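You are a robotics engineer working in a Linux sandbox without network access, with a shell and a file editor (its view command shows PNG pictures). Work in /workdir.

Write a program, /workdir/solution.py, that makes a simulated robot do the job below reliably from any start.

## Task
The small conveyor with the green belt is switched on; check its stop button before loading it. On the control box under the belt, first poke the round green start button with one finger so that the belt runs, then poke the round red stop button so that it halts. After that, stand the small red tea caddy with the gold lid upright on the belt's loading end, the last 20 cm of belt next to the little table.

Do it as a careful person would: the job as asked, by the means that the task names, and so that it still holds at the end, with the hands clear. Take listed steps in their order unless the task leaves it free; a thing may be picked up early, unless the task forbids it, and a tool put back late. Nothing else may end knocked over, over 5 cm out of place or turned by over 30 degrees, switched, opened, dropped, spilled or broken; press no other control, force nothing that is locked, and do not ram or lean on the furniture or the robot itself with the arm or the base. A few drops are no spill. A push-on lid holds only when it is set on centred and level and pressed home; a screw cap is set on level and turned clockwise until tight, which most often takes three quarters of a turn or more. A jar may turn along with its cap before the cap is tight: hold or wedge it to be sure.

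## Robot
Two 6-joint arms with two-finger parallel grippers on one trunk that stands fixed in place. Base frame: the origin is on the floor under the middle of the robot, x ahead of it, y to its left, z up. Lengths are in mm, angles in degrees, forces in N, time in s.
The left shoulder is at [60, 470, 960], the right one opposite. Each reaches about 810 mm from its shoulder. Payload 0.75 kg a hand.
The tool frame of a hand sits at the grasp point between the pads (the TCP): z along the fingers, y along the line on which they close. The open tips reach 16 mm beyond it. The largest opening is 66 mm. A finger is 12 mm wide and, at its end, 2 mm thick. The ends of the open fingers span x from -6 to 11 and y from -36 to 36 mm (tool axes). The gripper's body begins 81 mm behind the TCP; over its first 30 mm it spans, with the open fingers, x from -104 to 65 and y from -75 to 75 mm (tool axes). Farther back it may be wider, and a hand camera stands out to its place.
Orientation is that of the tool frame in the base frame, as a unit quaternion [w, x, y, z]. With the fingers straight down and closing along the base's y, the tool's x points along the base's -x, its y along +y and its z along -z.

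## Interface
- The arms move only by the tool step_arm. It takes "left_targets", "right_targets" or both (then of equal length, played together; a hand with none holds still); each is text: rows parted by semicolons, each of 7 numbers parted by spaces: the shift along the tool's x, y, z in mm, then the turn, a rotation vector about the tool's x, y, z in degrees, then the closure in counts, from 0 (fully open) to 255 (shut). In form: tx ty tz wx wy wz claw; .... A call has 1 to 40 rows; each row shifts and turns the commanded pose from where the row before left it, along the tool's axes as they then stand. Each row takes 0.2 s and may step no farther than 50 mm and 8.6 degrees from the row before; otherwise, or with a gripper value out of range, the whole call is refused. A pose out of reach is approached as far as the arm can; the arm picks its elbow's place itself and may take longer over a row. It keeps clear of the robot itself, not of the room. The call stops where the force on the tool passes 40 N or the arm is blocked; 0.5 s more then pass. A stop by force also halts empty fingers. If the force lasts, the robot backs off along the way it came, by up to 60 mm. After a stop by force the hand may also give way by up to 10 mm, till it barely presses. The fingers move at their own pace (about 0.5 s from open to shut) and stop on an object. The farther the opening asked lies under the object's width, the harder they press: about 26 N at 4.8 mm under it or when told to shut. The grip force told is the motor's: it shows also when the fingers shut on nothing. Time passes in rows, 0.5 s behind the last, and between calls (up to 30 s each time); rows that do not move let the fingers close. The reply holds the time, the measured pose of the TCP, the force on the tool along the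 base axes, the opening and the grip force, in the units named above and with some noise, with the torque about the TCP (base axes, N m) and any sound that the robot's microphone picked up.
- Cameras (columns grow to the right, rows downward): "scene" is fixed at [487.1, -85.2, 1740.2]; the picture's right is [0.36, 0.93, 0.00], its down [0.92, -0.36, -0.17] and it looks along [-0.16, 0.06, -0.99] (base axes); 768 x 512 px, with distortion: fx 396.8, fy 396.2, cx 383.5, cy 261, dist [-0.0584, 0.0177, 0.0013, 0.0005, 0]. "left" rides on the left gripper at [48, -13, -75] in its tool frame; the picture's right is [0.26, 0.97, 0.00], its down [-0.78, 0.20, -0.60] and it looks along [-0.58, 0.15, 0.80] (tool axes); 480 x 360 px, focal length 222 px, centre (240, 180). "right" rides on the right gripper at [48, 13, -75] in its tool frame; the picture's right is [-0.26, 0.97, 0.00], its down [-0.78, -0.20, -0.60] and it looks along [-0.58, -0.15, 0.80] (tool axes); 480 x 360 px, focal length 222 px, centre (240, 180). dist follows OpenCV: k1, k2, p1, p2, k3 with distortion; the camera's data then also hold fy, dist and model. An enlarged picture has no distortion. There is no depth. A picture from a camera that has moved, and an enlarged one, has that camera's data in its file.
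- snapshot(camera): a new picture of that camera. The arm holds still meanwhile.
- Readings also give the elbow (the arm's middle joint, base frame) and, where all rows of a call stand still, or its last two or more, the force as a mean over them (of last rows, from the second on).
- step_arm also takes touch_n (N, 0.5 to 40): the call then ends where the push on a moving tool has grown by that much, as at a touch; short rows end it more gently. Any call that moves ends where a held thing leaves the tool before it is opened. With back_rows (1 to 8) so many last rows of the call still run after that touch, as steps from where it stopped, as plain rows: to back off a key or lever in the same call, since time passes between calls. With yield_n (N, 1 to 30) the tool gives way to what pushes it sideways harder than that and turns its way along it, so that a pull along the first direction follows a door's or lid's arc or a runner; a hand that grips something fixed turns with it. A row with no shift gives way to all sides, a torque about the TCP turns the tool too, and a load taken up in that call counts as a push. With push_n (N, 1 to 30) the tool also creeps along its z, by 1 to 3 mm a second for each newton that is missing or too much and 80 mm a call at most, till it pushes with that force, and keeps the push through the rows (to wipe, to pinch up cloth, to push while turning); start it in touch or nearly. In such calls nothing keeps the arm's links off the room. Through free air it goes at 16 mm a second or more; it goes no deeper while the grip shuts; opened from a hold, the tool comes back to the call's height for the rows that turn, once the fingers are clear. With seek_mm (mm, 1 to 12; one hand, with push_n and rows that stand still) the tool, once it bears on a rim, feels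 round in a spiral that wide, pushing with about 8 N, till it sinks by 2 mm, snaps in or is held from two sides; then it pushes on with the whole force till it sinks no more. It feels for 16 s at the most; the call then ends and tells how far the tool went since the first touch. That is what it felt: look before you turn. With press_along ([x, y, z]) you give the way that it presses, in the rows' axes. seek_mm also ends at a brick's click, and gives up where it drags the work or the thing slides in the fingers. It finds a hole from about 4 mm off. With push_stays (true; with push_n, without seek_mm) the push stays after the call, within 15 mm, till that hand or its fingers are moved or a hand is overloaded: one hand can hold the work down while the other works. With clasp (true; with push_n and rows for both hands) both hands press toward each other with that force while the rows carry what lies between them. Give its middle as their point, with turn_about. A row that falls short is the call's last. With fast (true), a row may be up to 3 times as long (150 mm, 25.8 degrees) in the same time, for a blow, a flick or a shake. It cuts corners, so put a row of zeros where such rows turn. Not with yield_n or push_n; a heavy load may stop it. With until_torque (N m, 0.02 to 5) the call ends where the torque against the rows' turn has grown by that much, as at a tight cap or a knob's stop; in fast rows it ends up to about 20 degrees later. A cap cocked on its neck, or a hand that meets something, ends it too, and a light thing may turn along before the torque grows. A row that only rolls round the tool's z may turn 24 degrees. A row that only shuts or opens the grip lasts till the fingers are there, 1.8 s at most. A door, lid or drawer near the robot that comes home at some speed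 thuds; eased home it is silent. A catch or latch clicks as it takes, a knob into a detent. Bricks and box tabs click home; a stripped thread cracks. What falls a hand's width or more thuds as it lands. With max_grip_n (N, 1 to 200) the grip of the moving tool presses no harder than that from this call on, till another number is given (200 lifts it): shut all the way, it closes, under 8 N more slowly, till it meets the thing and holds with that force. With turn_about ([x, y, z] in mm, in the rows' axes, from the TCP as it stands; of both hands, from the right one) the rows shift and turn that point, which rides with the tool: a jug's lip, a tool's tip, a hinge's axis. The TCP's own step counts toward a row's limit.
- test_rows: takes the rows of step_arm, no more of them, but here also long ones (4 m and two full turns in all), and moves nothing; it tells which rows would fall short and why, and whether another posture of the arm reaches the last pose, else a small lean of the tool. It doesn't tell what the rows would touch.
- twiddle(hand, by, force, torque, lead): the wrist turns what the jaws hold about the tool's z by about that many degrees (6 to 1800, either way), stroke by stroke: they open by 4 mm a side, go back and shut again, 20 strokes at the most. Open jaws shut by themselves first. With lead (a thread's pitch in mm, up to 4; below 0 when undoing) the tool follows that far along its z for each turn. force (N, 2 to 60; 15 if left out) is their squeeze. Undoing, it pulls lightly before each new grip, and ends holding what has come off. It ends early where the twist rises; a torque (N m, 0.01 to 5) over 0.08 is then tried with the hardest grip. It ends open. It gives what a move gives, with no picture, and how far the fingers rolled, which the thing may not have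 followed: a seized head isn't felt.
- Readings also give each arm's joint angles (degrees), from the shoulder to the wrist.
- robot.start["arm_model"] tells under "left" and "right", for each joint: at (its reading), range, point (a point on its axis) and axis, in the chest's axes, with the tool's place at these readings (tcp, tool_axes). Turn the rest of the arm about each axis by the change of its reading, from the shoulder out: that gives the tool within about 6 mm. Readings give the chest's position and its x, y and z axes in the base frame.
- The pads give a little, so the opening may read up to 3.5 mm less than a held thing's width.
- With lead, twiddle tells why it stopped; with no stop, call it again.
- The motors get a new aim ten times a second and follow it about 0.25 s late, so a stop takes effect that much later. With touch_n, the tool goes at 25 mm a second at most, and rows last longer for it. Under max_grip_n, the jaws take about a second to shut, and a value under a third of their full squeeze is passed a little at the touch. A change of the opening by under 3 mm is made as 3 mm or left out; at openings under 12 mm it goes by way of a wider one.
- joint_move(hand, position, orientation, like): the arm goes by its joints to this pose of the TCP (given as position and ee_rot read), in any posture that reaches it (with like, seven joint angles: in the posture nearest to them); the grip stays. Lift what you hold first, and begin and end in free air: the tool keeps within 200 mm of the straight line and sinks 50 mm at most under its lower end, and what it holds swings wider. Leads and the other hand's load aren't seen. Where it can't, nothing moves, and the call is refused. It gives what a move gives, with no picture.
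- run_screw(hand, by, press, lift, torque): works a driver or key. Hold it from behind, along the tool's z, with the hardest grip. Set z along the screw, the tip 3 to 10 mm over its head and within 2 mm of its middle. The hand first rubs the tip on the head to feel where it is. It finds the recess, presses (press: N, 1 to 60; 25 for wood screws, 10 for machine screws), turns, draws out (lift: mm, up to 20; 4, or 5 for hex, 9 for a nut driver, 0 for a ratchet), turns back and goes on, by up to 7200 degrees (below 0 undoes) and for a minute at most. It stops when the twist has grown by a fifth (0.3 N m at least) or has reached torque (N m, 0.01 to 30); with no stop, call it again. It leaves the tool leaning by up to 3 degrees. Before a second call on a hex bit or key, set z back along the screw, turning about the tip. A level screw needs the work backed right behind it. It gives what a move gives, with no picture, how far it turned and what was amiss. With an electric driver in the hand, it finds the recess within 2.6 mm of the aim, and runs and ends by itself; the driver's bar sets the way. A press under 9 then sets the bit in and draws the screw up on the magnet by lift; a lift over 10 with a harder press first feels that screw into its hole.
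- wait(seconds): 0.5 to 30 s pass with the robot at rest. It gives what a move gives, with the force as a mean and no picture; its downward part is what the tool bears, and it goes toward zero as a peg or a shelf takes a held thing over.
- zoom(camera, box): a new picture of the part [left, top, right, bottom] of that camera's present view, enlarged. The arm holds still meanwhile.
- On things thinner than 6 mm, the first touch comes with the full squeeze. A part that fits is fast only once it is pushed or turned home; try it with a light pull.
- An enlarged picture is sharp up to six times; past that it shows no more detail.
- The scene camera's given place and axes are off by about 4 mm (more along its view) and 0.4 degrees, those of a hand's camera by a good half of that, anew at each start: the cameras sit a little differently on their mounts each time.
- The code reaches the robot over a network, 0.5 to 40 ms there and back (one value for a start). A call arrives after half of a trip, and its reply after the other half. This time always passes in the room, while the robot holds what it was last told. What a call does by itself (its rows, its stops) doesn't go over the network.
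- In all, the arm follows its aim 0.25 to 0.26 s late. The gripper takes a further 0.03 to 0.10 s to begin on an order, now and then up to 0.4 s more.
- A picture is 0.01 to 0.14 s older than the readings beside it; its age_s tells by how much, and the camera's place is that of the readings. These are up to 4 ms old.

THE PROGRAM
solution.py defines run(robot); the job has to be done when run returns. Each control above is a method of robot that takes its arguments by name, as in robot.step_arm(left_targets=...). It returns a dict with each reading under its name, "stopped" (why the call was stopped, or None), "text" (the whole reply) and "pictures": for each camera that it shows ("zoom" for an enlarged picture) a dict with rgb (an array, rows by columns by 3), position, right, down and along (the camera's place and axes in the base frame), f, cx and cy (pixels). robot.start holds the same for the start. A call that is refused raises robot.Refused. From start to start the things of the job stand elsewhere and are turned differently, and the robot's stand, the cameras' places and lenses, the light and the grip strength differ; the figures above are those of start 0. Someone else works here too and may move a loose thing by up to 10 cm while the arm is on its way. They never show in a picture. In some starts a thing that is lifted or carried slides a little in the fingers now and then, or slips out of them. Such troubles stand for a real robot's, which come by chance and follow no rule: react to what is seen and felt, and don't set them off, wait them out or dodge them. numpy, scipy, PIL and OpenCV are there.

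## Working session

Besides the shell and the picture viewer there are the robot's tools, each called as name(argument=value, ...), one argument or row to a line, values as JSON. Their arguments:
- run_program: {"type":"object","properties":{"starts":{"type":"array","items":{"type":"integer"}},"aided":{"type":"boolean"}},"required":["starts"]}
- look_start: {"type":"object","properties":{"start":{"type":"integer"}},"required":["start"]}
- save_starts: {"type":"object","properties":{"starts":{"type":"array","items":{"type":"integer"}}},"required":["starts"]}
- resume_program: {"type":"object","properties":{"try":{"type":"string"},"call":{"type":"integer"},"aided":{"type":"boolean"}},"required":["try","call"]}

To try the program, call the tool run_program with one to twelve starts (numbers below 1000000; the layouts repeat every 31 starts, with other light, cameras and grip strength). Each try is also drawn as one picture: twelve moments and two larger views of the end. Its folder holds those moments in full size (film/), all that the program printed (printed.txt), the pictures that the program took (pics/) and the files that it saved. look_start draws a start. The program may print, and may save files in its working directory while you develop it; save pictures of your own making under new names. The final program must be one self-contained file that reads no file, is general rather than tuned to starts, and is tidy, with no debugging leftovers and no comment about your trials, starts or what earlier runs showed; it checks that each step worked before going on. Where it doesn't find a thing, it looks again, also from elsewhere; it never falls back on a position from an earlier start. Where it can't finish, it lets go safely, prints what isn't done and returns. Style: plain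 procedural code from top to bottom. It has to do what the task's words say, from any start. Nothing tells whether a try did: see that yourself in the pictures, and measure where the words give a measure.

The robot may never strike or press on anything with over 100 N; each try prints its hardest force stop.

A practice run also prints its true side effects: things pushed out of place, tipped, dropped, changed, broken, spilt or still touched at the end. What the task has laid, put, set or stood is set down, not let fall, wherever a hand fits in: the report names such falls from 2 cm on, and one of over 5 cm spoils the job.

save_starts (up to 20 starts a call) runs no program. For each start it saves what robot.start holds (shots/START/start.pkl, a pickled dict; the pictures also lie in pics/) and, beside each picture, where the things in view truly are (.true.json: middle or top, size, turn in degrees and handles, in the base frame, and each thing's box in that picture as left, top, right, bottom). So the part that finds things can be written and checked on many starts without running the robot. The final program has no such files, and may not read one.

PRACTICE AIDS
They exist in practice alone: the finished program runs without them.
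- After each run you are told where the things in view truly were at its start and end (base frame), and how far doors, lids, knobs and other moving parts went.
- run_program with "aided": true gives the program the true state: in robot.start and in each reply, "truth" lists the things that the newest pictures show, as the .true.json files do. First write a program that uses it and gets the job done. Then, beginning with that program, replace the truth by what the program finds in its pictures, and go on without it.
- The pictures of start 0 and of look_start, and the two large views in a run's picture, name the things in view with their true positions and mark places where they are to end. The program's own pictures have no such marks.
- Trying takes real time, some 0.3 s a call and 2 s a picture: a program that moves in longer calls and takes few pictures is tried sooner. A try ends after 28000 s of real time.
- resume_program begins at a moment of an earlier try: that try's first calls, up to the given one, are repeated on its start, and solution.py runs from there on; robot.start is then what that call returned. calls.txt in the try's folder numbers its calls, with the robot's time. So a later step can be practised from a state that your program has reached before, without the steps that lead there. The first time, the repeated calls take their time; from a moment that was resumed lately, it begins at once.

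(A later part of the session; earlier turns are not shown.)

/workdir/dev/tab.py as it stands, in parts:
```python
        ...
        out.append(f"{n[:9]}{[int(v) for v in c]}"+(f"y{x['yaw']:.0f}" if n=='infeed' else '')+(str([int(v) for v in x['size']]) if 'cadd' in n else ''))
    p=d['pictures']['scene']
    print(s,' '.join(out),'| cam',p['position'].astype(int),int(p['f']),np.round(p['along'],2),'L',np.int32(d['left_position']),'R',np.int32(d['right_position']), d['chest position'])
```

View /workdir/dev/m1.png

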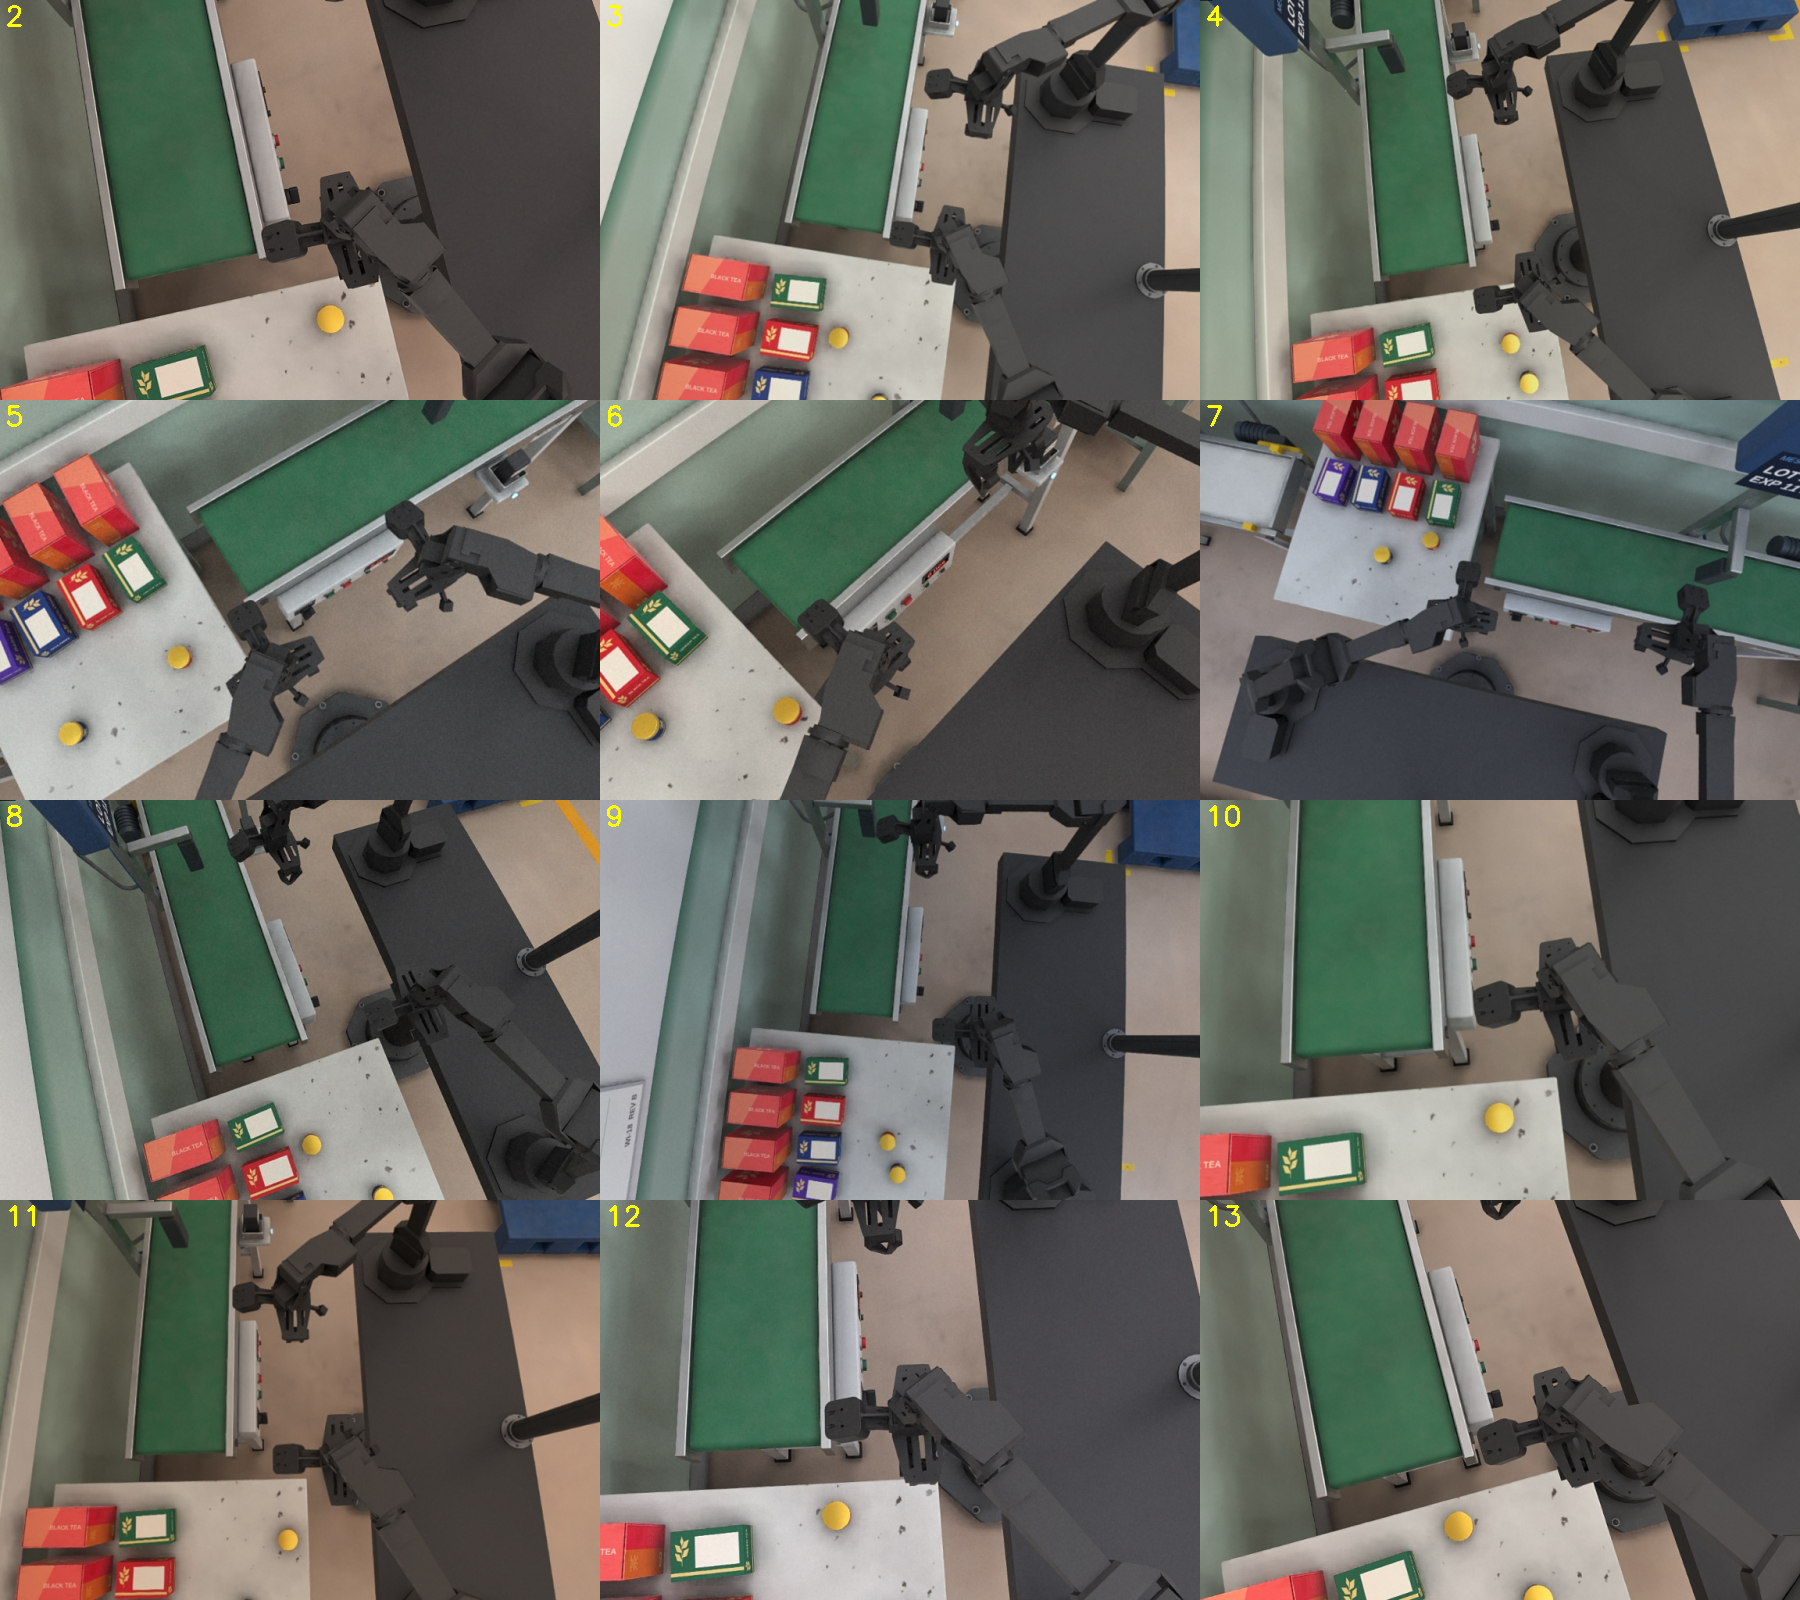

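View /workdir/dev/m2.png

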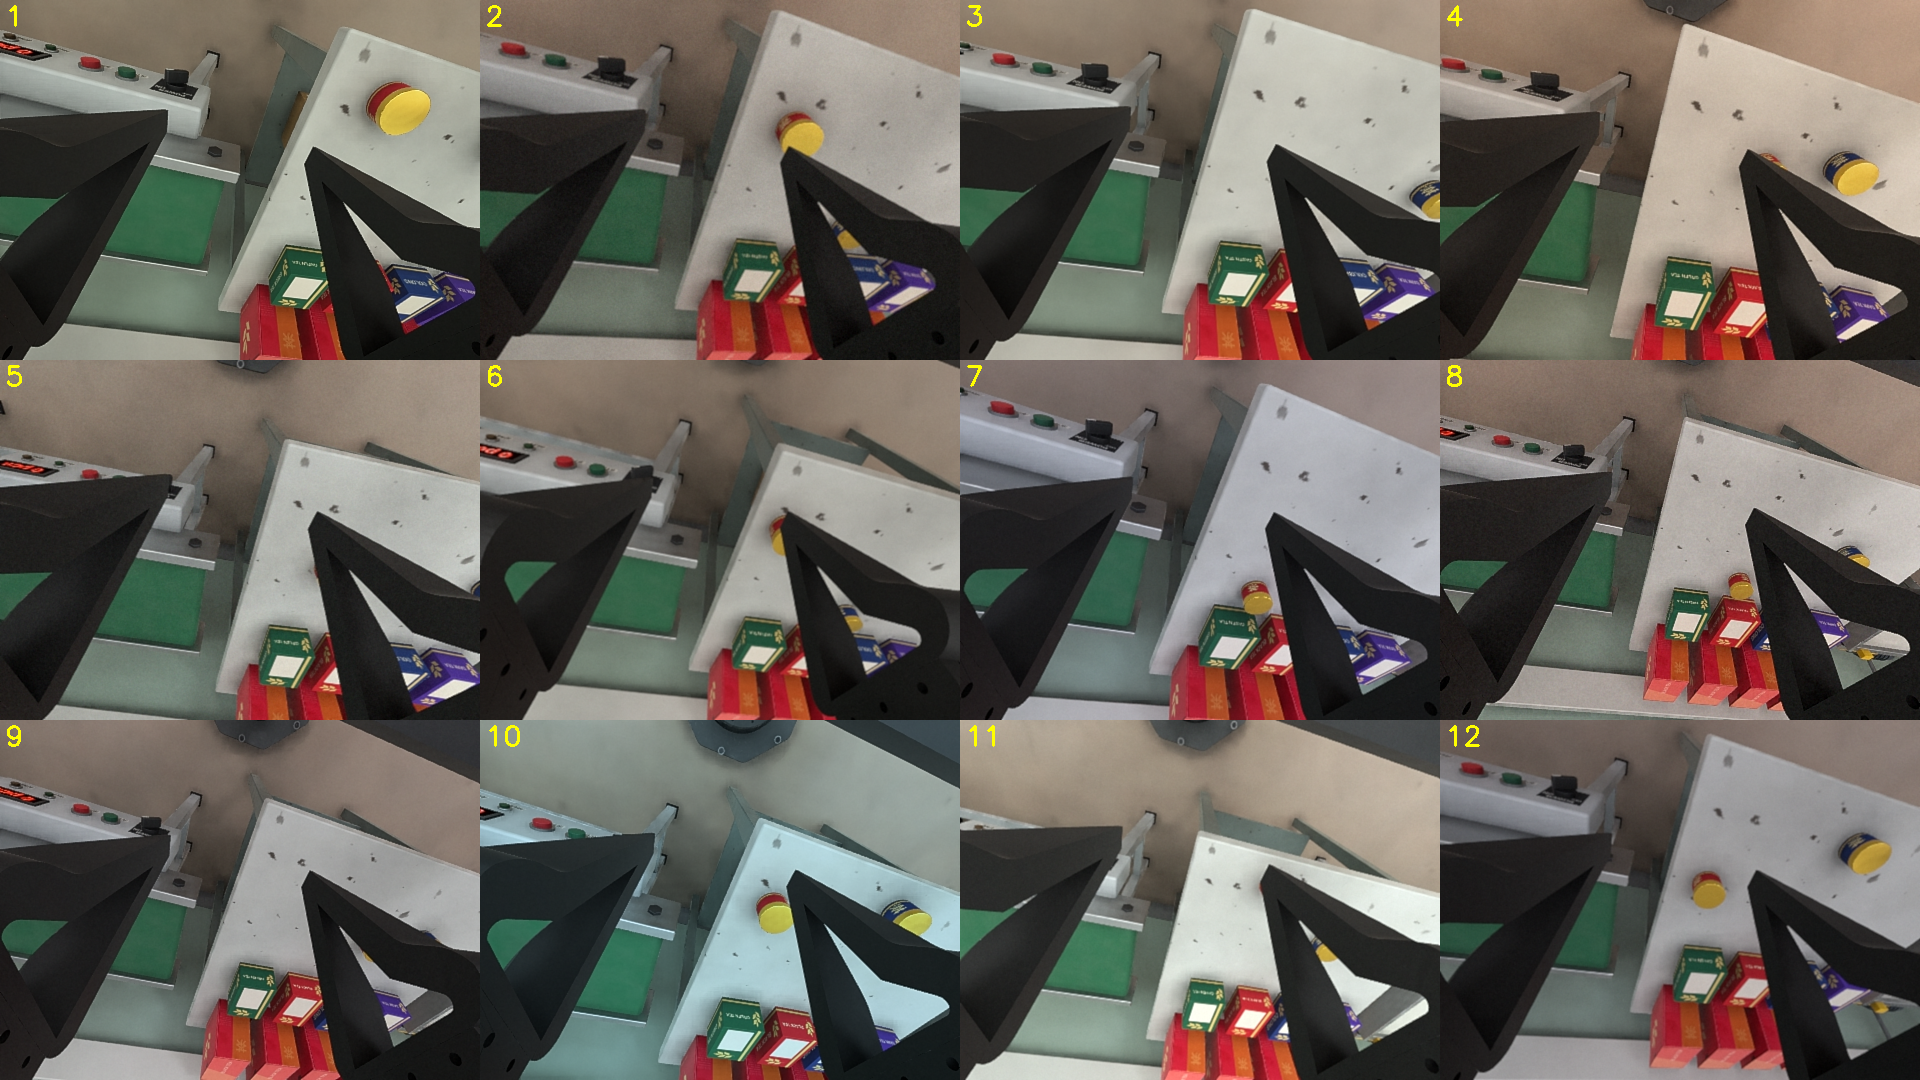

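```bash
cd /workdir; cat > dev/lib.py <<'E'
import pickle,json,numpy as np,cv2
def load(s): return pickle.load(open(f'/workdir/shots/{s}/start.pkl','rb'))
def truth(s,cam='scene'): return json.load(open(f'/workdir/shots/{s}/pics/000_{cam}.true.json'))['things']
def project(pic,P):
    P=np.asarray(P,float)-np.asarray(pic['position'])
    z=P@np.asarray(pic['along']); x=P@np.asarray(pic['right'])/z; y=P@np.asarray(pic['down'])/z
    if 'dist' in pic:
        k1,k2,p1,p2,k3=pic['dist']; r=x*x+y*y; g=1+k1*r+k2*r*r+k3*r**3
        x,y=x*g+2*p1*x*y+p2*(r+2*x*x), y*g+p1*(r+2*y*y)+2*p2*x*y
    return np.stack([pic['cx']+pic['f']*x,pic['cy']+pic.get('fy',pic['f'])*y],-1)
def ortho(pic,z,x0=-200,x1=1000,y0=-700,y1=700,s=1.0):
    X,Y=np.meshgrid(np.arange(x1,x0,-s),np.arange(y1,y0,-s),indexing='ij')
    uv=project(pic,np.stack([X,Y,0*X+z],-1)).astype(np.float32)
    return cv2.remap(pic['rgb'],uv[...,0],uv[...,1],cv2.INTER_CUBIC)
E
python3 - <<'E'
import sys; sys.path.insert(0,'dev')
from lib import *
ims=[]
for s in (9,17):
    p=load(s)['pictures']['scene']
    im=ortho(p,800,100,1000,-500,700).copy()
    for x in range(100,1001,100):
        cv2.line(im,(0,1000-x),(1200,1000-x),(255,255,0),1); cv2.putText(im,str(x),(2,1000-x-2),0,.5,(255,255,0))
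    for y in range(-500,701,100):
        cv2.line(im,(700-y,0),(700-y,900),(255,255,0),1); cv2.putText(im,str(y),(700-y+2,14),0,.5,(255,255,0))
    ims.append(im)
cv2.imwrite('dev/o.png',np.vstack(ims)[...,::-1])
print(set(load(s)['pictures']['scene']['model'] for s in range(40)))
for s in range(0,40,4): print(load(s)['pictures']['scene']['dist'], load(s)['pictures']['left']['f'], load(s)['pictures']['left'].get('dist'))
E
```

```text
{'radial'}
[-0.0584  0.0177  0.0013  0.0005  0.    ] 222.0 None
[-0.0584  0.0177  0.0013  0.0005  0.    ] 222.0 None
[-0.0584  0.0177  0.0013  0.0005  0.    ] 222.0 None
[-0.0584  0.0177  0.0013  0.0005  0.    ] 222.0 None
[-0.0584  0.0177  0.0013  0.0005  0.    ] 222.0 None
[-0.0584  0.0177  0.0013  0.0005  0.    ] 222.0 None
[-0.0584  0.0177  0.0013  0.0005  0.    ] 222.0 None
[-0.0584  0.0177  0.0013  0.0005  0.    ] 222.0 None
[-0.0584  0.0177  0.0013  0.0005  0.    ] 222.0 None
[-0.0584  0.0177  0.0013  0.0005  0.    ] 222.0 None
```

View /workdir/dev/o.png

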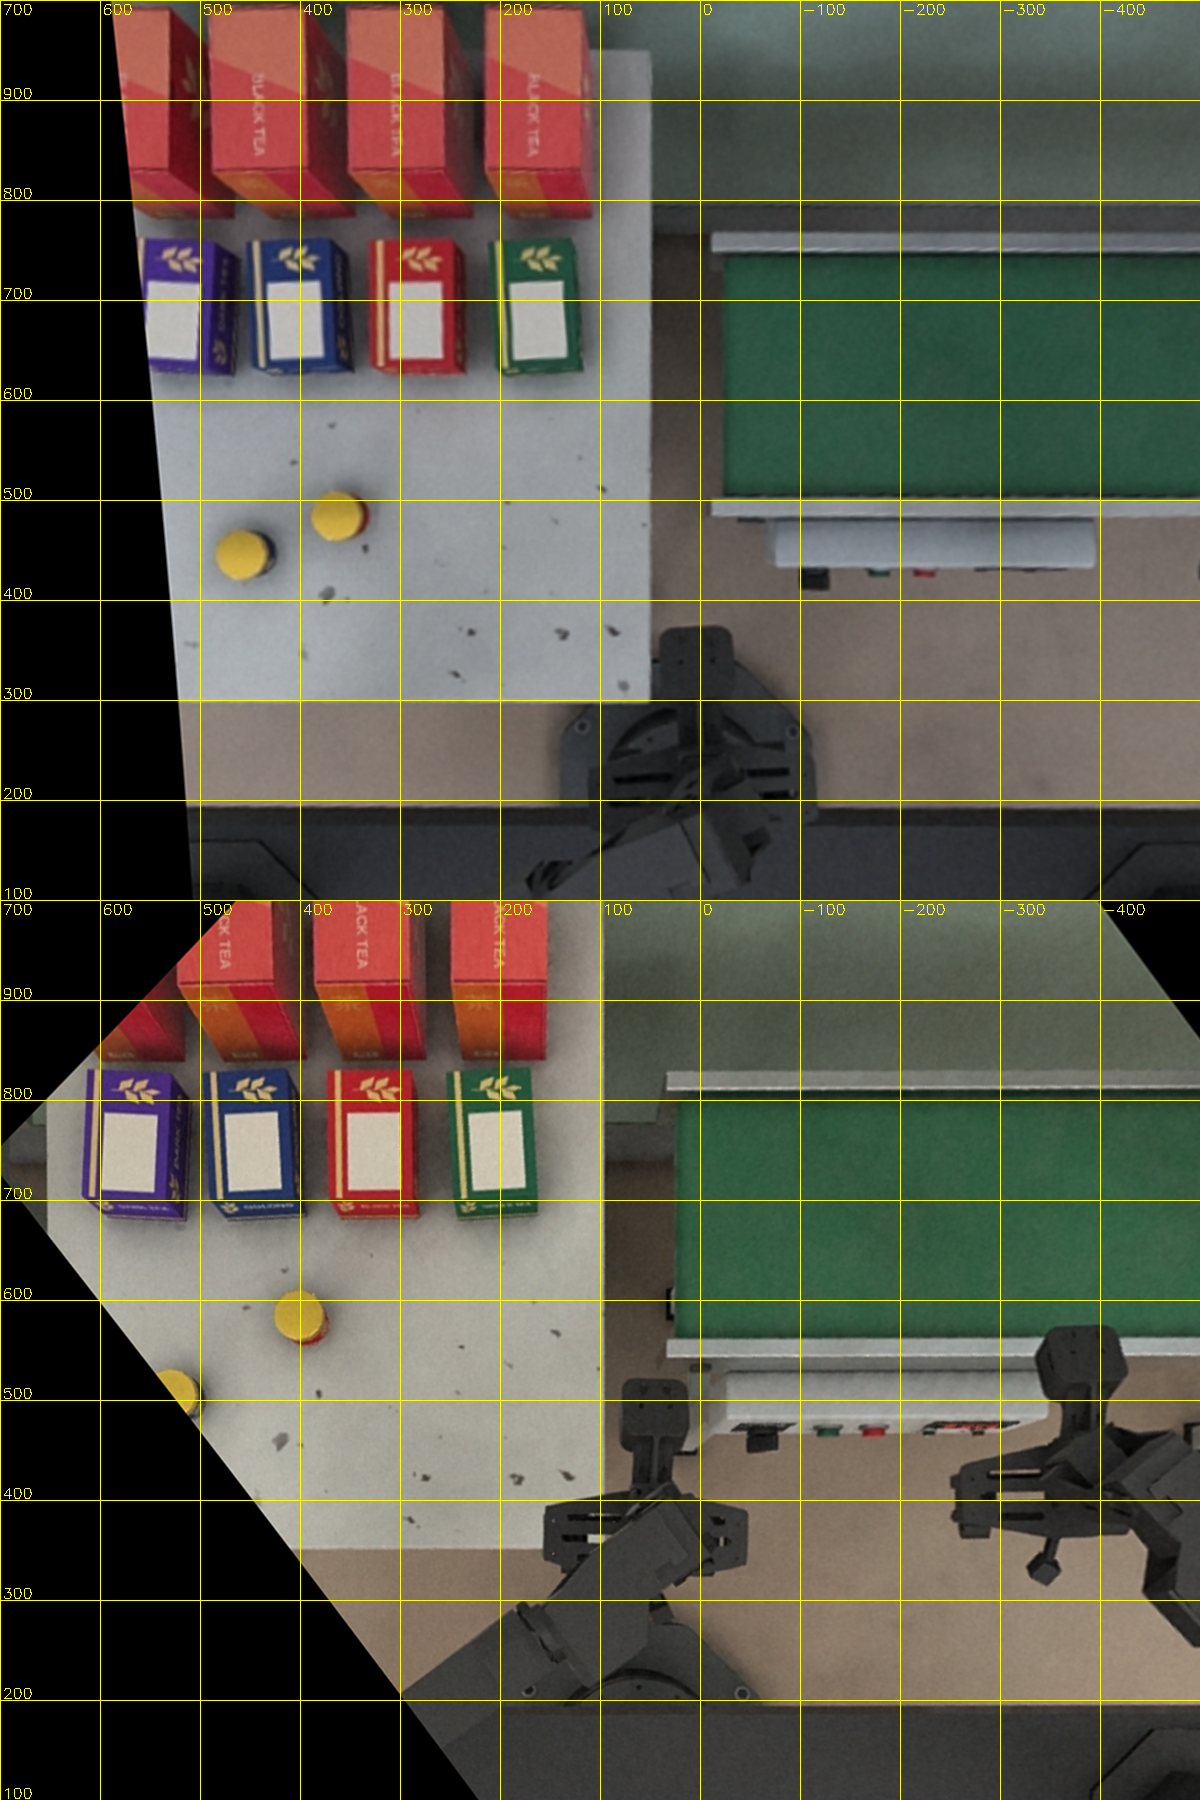

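```bash
cd /workdir; cat > dev/common.py <<'E'
import numpy as np, cv2
from scipy.spatial.transform import Rotation as Rot
np.set_printoptions(precision=1, suppress=True, linewidth=200)
def pose(r,h):
    w,x,y,z=r[h+'_ee_rot']
    return np.array(r[h+'_position'],float), Rot.from_quat([x,y,z,w]).as_matrix()
def attitude(yaw,pitch,roll=0):
    return Rot.from_euler('ZYZ',[yaw,90+pitch,roll],degrees=True).as_matrix()
def rows(p,R,p2,R2,claw,step=40,turn=7):
    rv=Rot.from_matrix(R.T@R2).as_rotvec()
    n=int(max(1,np.ceil(np.linalg.norm(p2-p)/step),np.ceil(np.degrees(np.linalg.norm(rv))/turn)))
    out=[]
    for i in range(n):
        Ri=R@Rot.from_rotvec(rv*i/n).as_matrix()
        out.append(' '.join('%.3f'%v for v in [*(Ri.T@(p2-p)/n),*np.degrees(rv/n)])+' %d'%claw)
    return out
def show(tag,r,h,aim=None):
    p,R=pose(r,h)
    s=f"{tag} t={r['time']} p={p} F={r[h+'_wrist_force']} w={r[h+'_grip_width']} gf={r[h+'_finger_force']} q={r[h+'_joint angles']} stop={r['stopped']}"
    if aim is not None: s+=f" err={p-aim[0]} rot={np.degrees(Rot.from_matrix(R@aim[1].T).as_rotvec())}"
    print(s)
E
cat dev/common.py > solution.py; cat >> solution.py <<'E'
def run(robot):
    r=robot.start
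    T={t['name']:t for t in r['truth']} if isinstance(r['truth'],list) else r['truth']
    print(type(r['truth']), list(T))
    b=np.array(T['date coder start button']['handles'][0])
    h='right'
    aim=pose(r,h)
    def go(p,R,claw,**k):
        nonlocal aim
        r=robot.step_arm(right_targets=';'.join(rows(*aim,np.array(p,float),R,claw)),**k)
        aim=(np.array(p,float),R); show('go',r,h,aim); return r
    r=go([320,-300,950],attitude(20,60),255)
    print(r['text']); print(list(r), list(r['pictures']))
    r=go([320,-230,760],attitude(20,45),255)
    for i in range(3):
        r=go(*aim,255)
    r=robot.snapshot(camera='right'); print(r['text'], list(r))
    r=robot.zoom(camera='right',box=[120,40,360,220]); print(r['text'], {k:v for k,v in r['pictures']['zoom'].items() if k!='rgb'}, r['pictures']['zoom']['rgb'].shape)
    r=robot.snapshot(camera='scene')
    r=go(b+[-70,-10,10],attitude(20,45),255)
    r=robot.snapshot(camera='right')
    r=go(b+[-70,-10,10],attitude(20,45),128)
    r=robot.snapshot(camera='right')
    r=go(b+[-70,-10,10],attitude(20,45),0)
    r=robot.snapshot(camera='right')
    r=robot.wait(seconds=1); print(r['text'])
    print(robot.test_rows(right_targets='0 0 500 0 0 0 0'))
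    r=robot.zoom(camera='scene',box=[250,330,450,450]); print({k:v for k,v in r['pictures']['zoom'].items() if k!='rgb'}, r['pictures']['zoom']['rgb'].shape)
E
```

```text
(no output)
```

run_program(
  starts=[0],
  aided=true,
)

```text
start 0: the program ran to its end; ended at 11 s after 17 calls; force stops 0; side effects: none; picture: runs/004_start0/film.png
truly, at the start (base frame, mm): date coder start button middle [418.0, -150.0, 708.0], slid to -0.0 (shut 0.0, open 5.0); date coder stop button middle [418.0, -200.0, 708.0], slid to -0.0 (shut 0.0, open 5.0); small tea caddy middle [381.0, 247.0, 818.0], turned 142.0 degrees; date coder infeed top [620.0, -120.0, 800.0], turned -90.0 degrees; date coder power switch middle [413.0, -80.0, 700.0], turned to 90.0 degrees (shut 0.0, open 90.0); ink cartridge middle [430.0, -660.0, 832.0], turned -90.0 degrees; packed tea box middle [680.0, 210.0, 830.0], turned -177.0 degrees
truly, at the end (base frame, mm): date coder start button middle [418.0, -150.0, 708.0], slid to -0.0 (shut 0.0, open 5.0); date coder stop button middle [418.0, -200.0, 708.0], slid to -0.0 (shut 0.0, open 5.0); small tea caddy middle [381.0, 247.0, 818.0], turned 142.0 degrees; date coder infeed top [620.0, -120.0, 800.0], turned -90.0 degrees; date coder power switch middle [413.0, -80.0, 700.0], turned to 90.0 degrees (shut 0.0, open 90.0); packed tea box middle [680.0, 210.0, 830.0], turned -177.0 degrees
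truly, parts that move: date coder start button slides from 0 (shut) to 5 (open) mm: -0 at the start, -0 to -0 on the way, -0 at the end; date coder stop button slides from 0 (shut) to 5 (open) mm: -0 at the start, -0 to -0 on the way, -0 at the end; date coder power switch turns from 0 (shut) to 90 (open) degrees: 90 at the start, 90 to 90 on the way, 90 at the end
6.0 gf=0.1 q=[59.7, 39.6, 0.0, 128.0, -129.4, 36.6, 165.6] stop=None err=[ 3.5 -2.6  2.2] rot=[-0.4 -0.6 -0. ]
time: 10.6
left_position: [351.7, 36.1, 985.4]
left_ee_rot: [-0.005, 0.001, 1.0, 0.005]
left_wrist_force: [-2.7, 2.4, -0.2]
left_mean force: [-2.11, 2.45, -1.21]
left_torque: [-0.04, -0.12, 0.01]
left_grip_width: 66.0
left_finger_force: 0.0
left_joint angles: [56.0, 36.5, 0.0, 49.7, 0.2, 94.6, 55.9]
left_elbow: [187.2, 282.2, 1165.9]
right_position: [346.5, -162.3, 720.1]
right_ee_rot: [0.381, -0.162, 0.908, 0.063]
right_wrist_force: [-2.1, -4.9, 5.6]
right_mean force: [-2.64, -5.5, 5.28]
right_torque: [0.04, -0.29, 0.0]
right_grip_width: 66.0
right_finger_force: 0.0
right_joint angles: [59.7, 39.6, 0.0, 127.9, -129.4, 36.6, 165.6]
right_elbow: [179.9, -265.0, 1152.9]
chest position: [0.0, -0.0, 960.1]
chest axes: [[1.0, 0.0, 0.0], [0.0, 1.0, 0.0], [0.0, 0.0, 1.0]]
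{'stopped': None, 'text': 'right hand would fall short: row 1 (row 1: joint 2 at its end (1 is at the shoulder); short by 311.0 mm and 0.0 degrees; no clear posture reaches the last pose from here)', 'right hand would fall short': 'row 1 (row 1: joint 2 at its end (1 is at the shoulder); short by 311.0 mm and 0.0 degrees; no clear posture reaches the last pose from here)', 'truth': [{'name': 'date coder start button', 'centre': [418.0, -150.0, 708.0], 'handles': [[413.0, -150.0, 708.0]], 'moves': 'slides', 'axis': [1.0, 0.0, 0.0], 'now': -0.0, 'shut_open': [0.0, 5.0]}, {'name': 'date coder stop button', 'centre': [418.0, -200.0, 708.0], 'handles': [[413.0, -200.0, 708.0]], 'moves': 'slides', 'axis': [1.0, 0.0, 0.0], 'now': -0.0, 'shut_open': [0.0, 5.0]}, {'name': 'small tea caddy', 'centre': [381.0, 247.0, 818.0], 'size': [48.0, 48.0, 36.0], 'yaw': 142.0, 'tilt': 0, 'foot_top_z': [800.0, 836.0]}, {'name': 'date coder infeed', 'top': [620.0, -120.0, 800.0], 'size': [200.0, 230.0], 'yaw': -90.0}, {'name': 'date coder power switch', 'centre': [413.0, -80.0, 700.0], 'handles': [[405.0, -80.0, 700.0]], 'moves': 'turns', 'axis': [1.0, 0.0, 0.0], 'pivot': [425.0, -80.0, 700.0], 'now': 90.0, 'shut_open': [0.0, 90.0]}, {'name': 'packed tea box', 'centre': [680.0, 210.0, 830.0], 'size': [120.0, 80.0, 60.0], 'yaw': -177.0, 'tilt': 0, 'foot_top_z': [800.0, 860.0]}], 'pictures': {}}
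{'position': array([ 487.1,  -85.2, 1740.2]), 'right': array([0.4, 0.9, 0. ]), 'down': array([ 0.9, -0.4, -0.2]), 'along': array([-0.2,  0.1, -1. ]), 'f': 1498.9, 'cx': 513.5, 'cy': -238.4, 'age_s': 0.102} (512, 768, 3)
```

```bash
cd /workdir/runs/004_start0; ls . pics film; cut -c1-260 printed.txt | grep -v '^left_\|^right_\|^chest'; cat calls.txt | cut -c1-200
```

```text
.:
calls.txt
film
film.png
pics
printed.txt
solution.py

film:
00_0s.png
01_0s.png
02_5s.png
03_5s.png
04_5s.png
05_5s.png
06_6s.png
07_6s.png
08_6s.png
09_6s.png
10_11s.png
11_11s.png

pics:
000_left.json
000_left.png
000_right.json
000_right.png
000_scene.json
000_scene.png
007_right.json
007_right.png
008_zoom.json
008_zoom.png
009_scene.json
009_scene.png
011_right.json
011_right.png
013_right.json
013_right.png
015_right.json
015_right.png
018_zoom.json
018_zoom.png
<class 'list'> ['date coder start button', 'date coder stop button', 'small tea caddy', 'date coder infeed', 'date coder power switch', 'ink cartridge', 'packed tea box']
go t=1.8 p=[ 322.5 -301.3  948. ] F=[12.7, 8.2, 1.0] w=0.0 gf=19.5 q=[38.9, -20.2, 0.0, 138.1, -17.0, 35.3, 30.8] stop=None err=[ 2.5 -1.3 -2. ] rot=[-0.4  0.3 -0.4]
time: 1.8
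right joints allow a turn about the tool's z of: [140.0, -200.0]
['stopped', 'text', 'time', 'left_position', 'left_ee_rot', 'left_wrist_force', 'left_torque', 'left_grip_width', 'left_finger_force', 'left_joint angles', 'left_elbow', 'right_position', 'right_ee_rot', 'right_wrist_force', 'right_torque', 'right_grip_width',
go t=3.6 p=[ 321.9 -235.4  763.7] F=[-3.7, -6.9, 8.2] w=0.0 gf=19.8 q=[55.6, 26.4, 0.0, 145.7, -138.0, 38.8, 171.6] stop=None err=[ 1.9 -5.4  3.7] rot=[-0.6 -0.2 -0.2]
go t=4.3 p=[ 322.8 -234.4  763. ] F=[-3.4, -7.5, 8.8] w=0.0 gf=19.4 q=[55.7, 26.7, 0.0, 145.5, -138.3, 39.2, 171.7] stop=None err=[ 2.8 -4.4  3. ] rot=[-0.5 -0.5  0.1]
go t=5.1 p=[ 322.3 -233.9  762.6] F=[-2.5, -7.4, 9.0] w=0.0 gf=19.6 q=[55.9, 26.9, 0.0, 145.5, -138.2, 39.4, 171.9] stop=None err=[ 2.3 -3.9  2.6] rot=[-0.6 -0.5  0. ]
go t=5.8 p=[ 322.4 -233.4  762.8] F=[-1.5, -7.0, 9.1] w=0.0 gf=19.6 q=[55.9, 26.9, 0.0, 145.5, -138.2, 39.4, 171.9] stop=None err=[ 2.4 -3.4  2.8] rot=[-0.5 -0.6 -0.1]
taken ['stopped', 'text', 'taken', 'truth', 'pictures']
2.00 times; it has an f, cx and cy of its own {'position': array([ 235.9, -251. ,  781.9]), 'right': array([-0.2,  1. ,  0.2]), 'down': array([ 0.2, -0.1,  1. ]), 'along': array([ 1. ,  0.2, -0.2]), 'f': 444.1, 'cx': 240.0, 'cy': 280.0, 'age_s': 0.121} (360, 4
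go t=7.1 p=[ 346.1 -164.4  721.4] F=[-4.4, -9.4, 8.7] w=0.0 gf=19.3 q=[59.6, 39.3, 0.0, 128.4, -129.5, 36.9, 165.7] stop=None err=[ 3.1 -4.4  3.4] rot=[-0.5 -0.8 -0.1]
go t=8.0 p=[ 346.4 -163.5  720.3] F=[-4.1, -8.8, 7.4] w=33.0 gf=0.2 q=[59.7, 39.5, 0.0, 128.0, -128.8, 36.5, 165.1] stop=None err=[ 3.4 -3.5  2.3] rot=[-0.7 -0.6 -0.4]
go t=9.0 p=[ 346.5 -162.6  720.2] F=[-3.2, -5.3, 4.9] w=66.0 gf=0.1 q=[59.7, 39.6, 0.0, 128.0, -129.4, 36.6, 165.6] stop=None err=[ 3.5 -2.6  2.2] rot=[-0.4 -0.6 -0. ]
time: 10.6
{'stopped': None, 'text': 'right hand would fall short: row 1 (row 1: joint 2 at its end (1 is at the shoulder); short by 311.0 mm and 0.0 degrees; no clear posture reaches the last pose from here)', 'right hand would fall short': 'row 1 (row 1: joint 2 at its
{'position': array([ 487.1,  -85.2, 1740.2]), 'right': array([0.4, 0.9, 0. ]), 'down': array([ 0.9, -0.4, -0.2]), 'along': array([-0.2,  0.1, -1. ]), 'f': 1498.9, 'cx': 513.5, 'cy': -238.4, 'age_s': 0.102} (512, 768, 3)
1 1.8 s step_arm
2 3.6 s step_arm
3 4.3 s step_arm
4 5.1 s step_arm
5 5.8 s step_arm
6 5.8 s snapshot
7 5.9 s zoom
8 5.9 s snapshot
9 7.1 s step_arm
10 7.1 s snapshot
11 8.0 s step_arm
12 8.0 s snapshot
13 9.0 s step_arm
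14 9.0 s snapshot
15 10.6 s wait
16 10.6 s test_rows
17 10.6 s zoom
```

View /workdir/runs/004_start0/film.png

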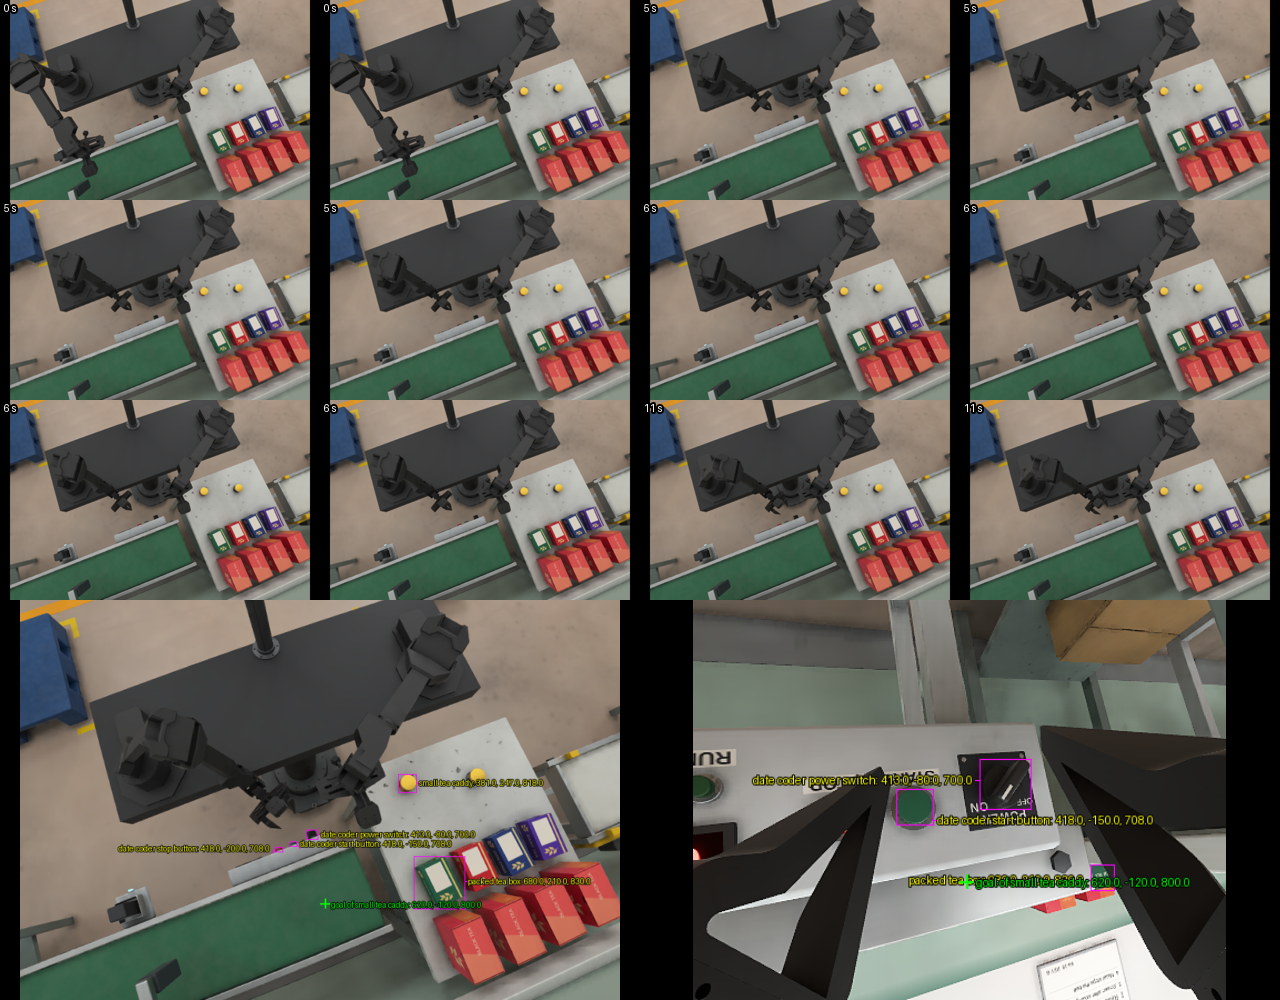

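```bash
cd /workdir; cat > dev/sheet.py <<'E'
import sys,cv2,numpy as np,os
out=sys.argv[1]; n=int(sys.argv[2]); W=int(sys.argv[3]); ims=[]
for f in sys.argv[4:]:
    im=cv2.imread(f); H=W*3//4
    k=min(W/im.shape[1],H/im.shape[0]); im=cv2.resize(im,None,fx=k,fy=k,interpolation=cv2.INTER_AREA if k<1 else cv2.INTER_CUBIC)
    c=np.zeros((H,W,3),np.uint8); c[:im.shape[0],:im.shape[1]]=im[:H,:W]
    lab=f.split('/'); lab=(lab[-3][-9:]+' ' if len(lab)>2 else '')+lab[-1][:-4]
    cv2.putText(c,lab,(4,16),0,0.5,(0,255,255),1); ims.append(c)
while len(ims)%n: ims.append(ims[0]*0)
cv2.imwrite(out,np.vstack([np.hstack(ims[i:i+n]) for i in range(0,len(ims),n)]))
E
python3 dev/sheet.py dev/s.png 3 600 runs/004_start0/pics/{007_right,008_zoom,011_right,013_right,015_right,018_zoom}.png
```

```text
(no output)
```

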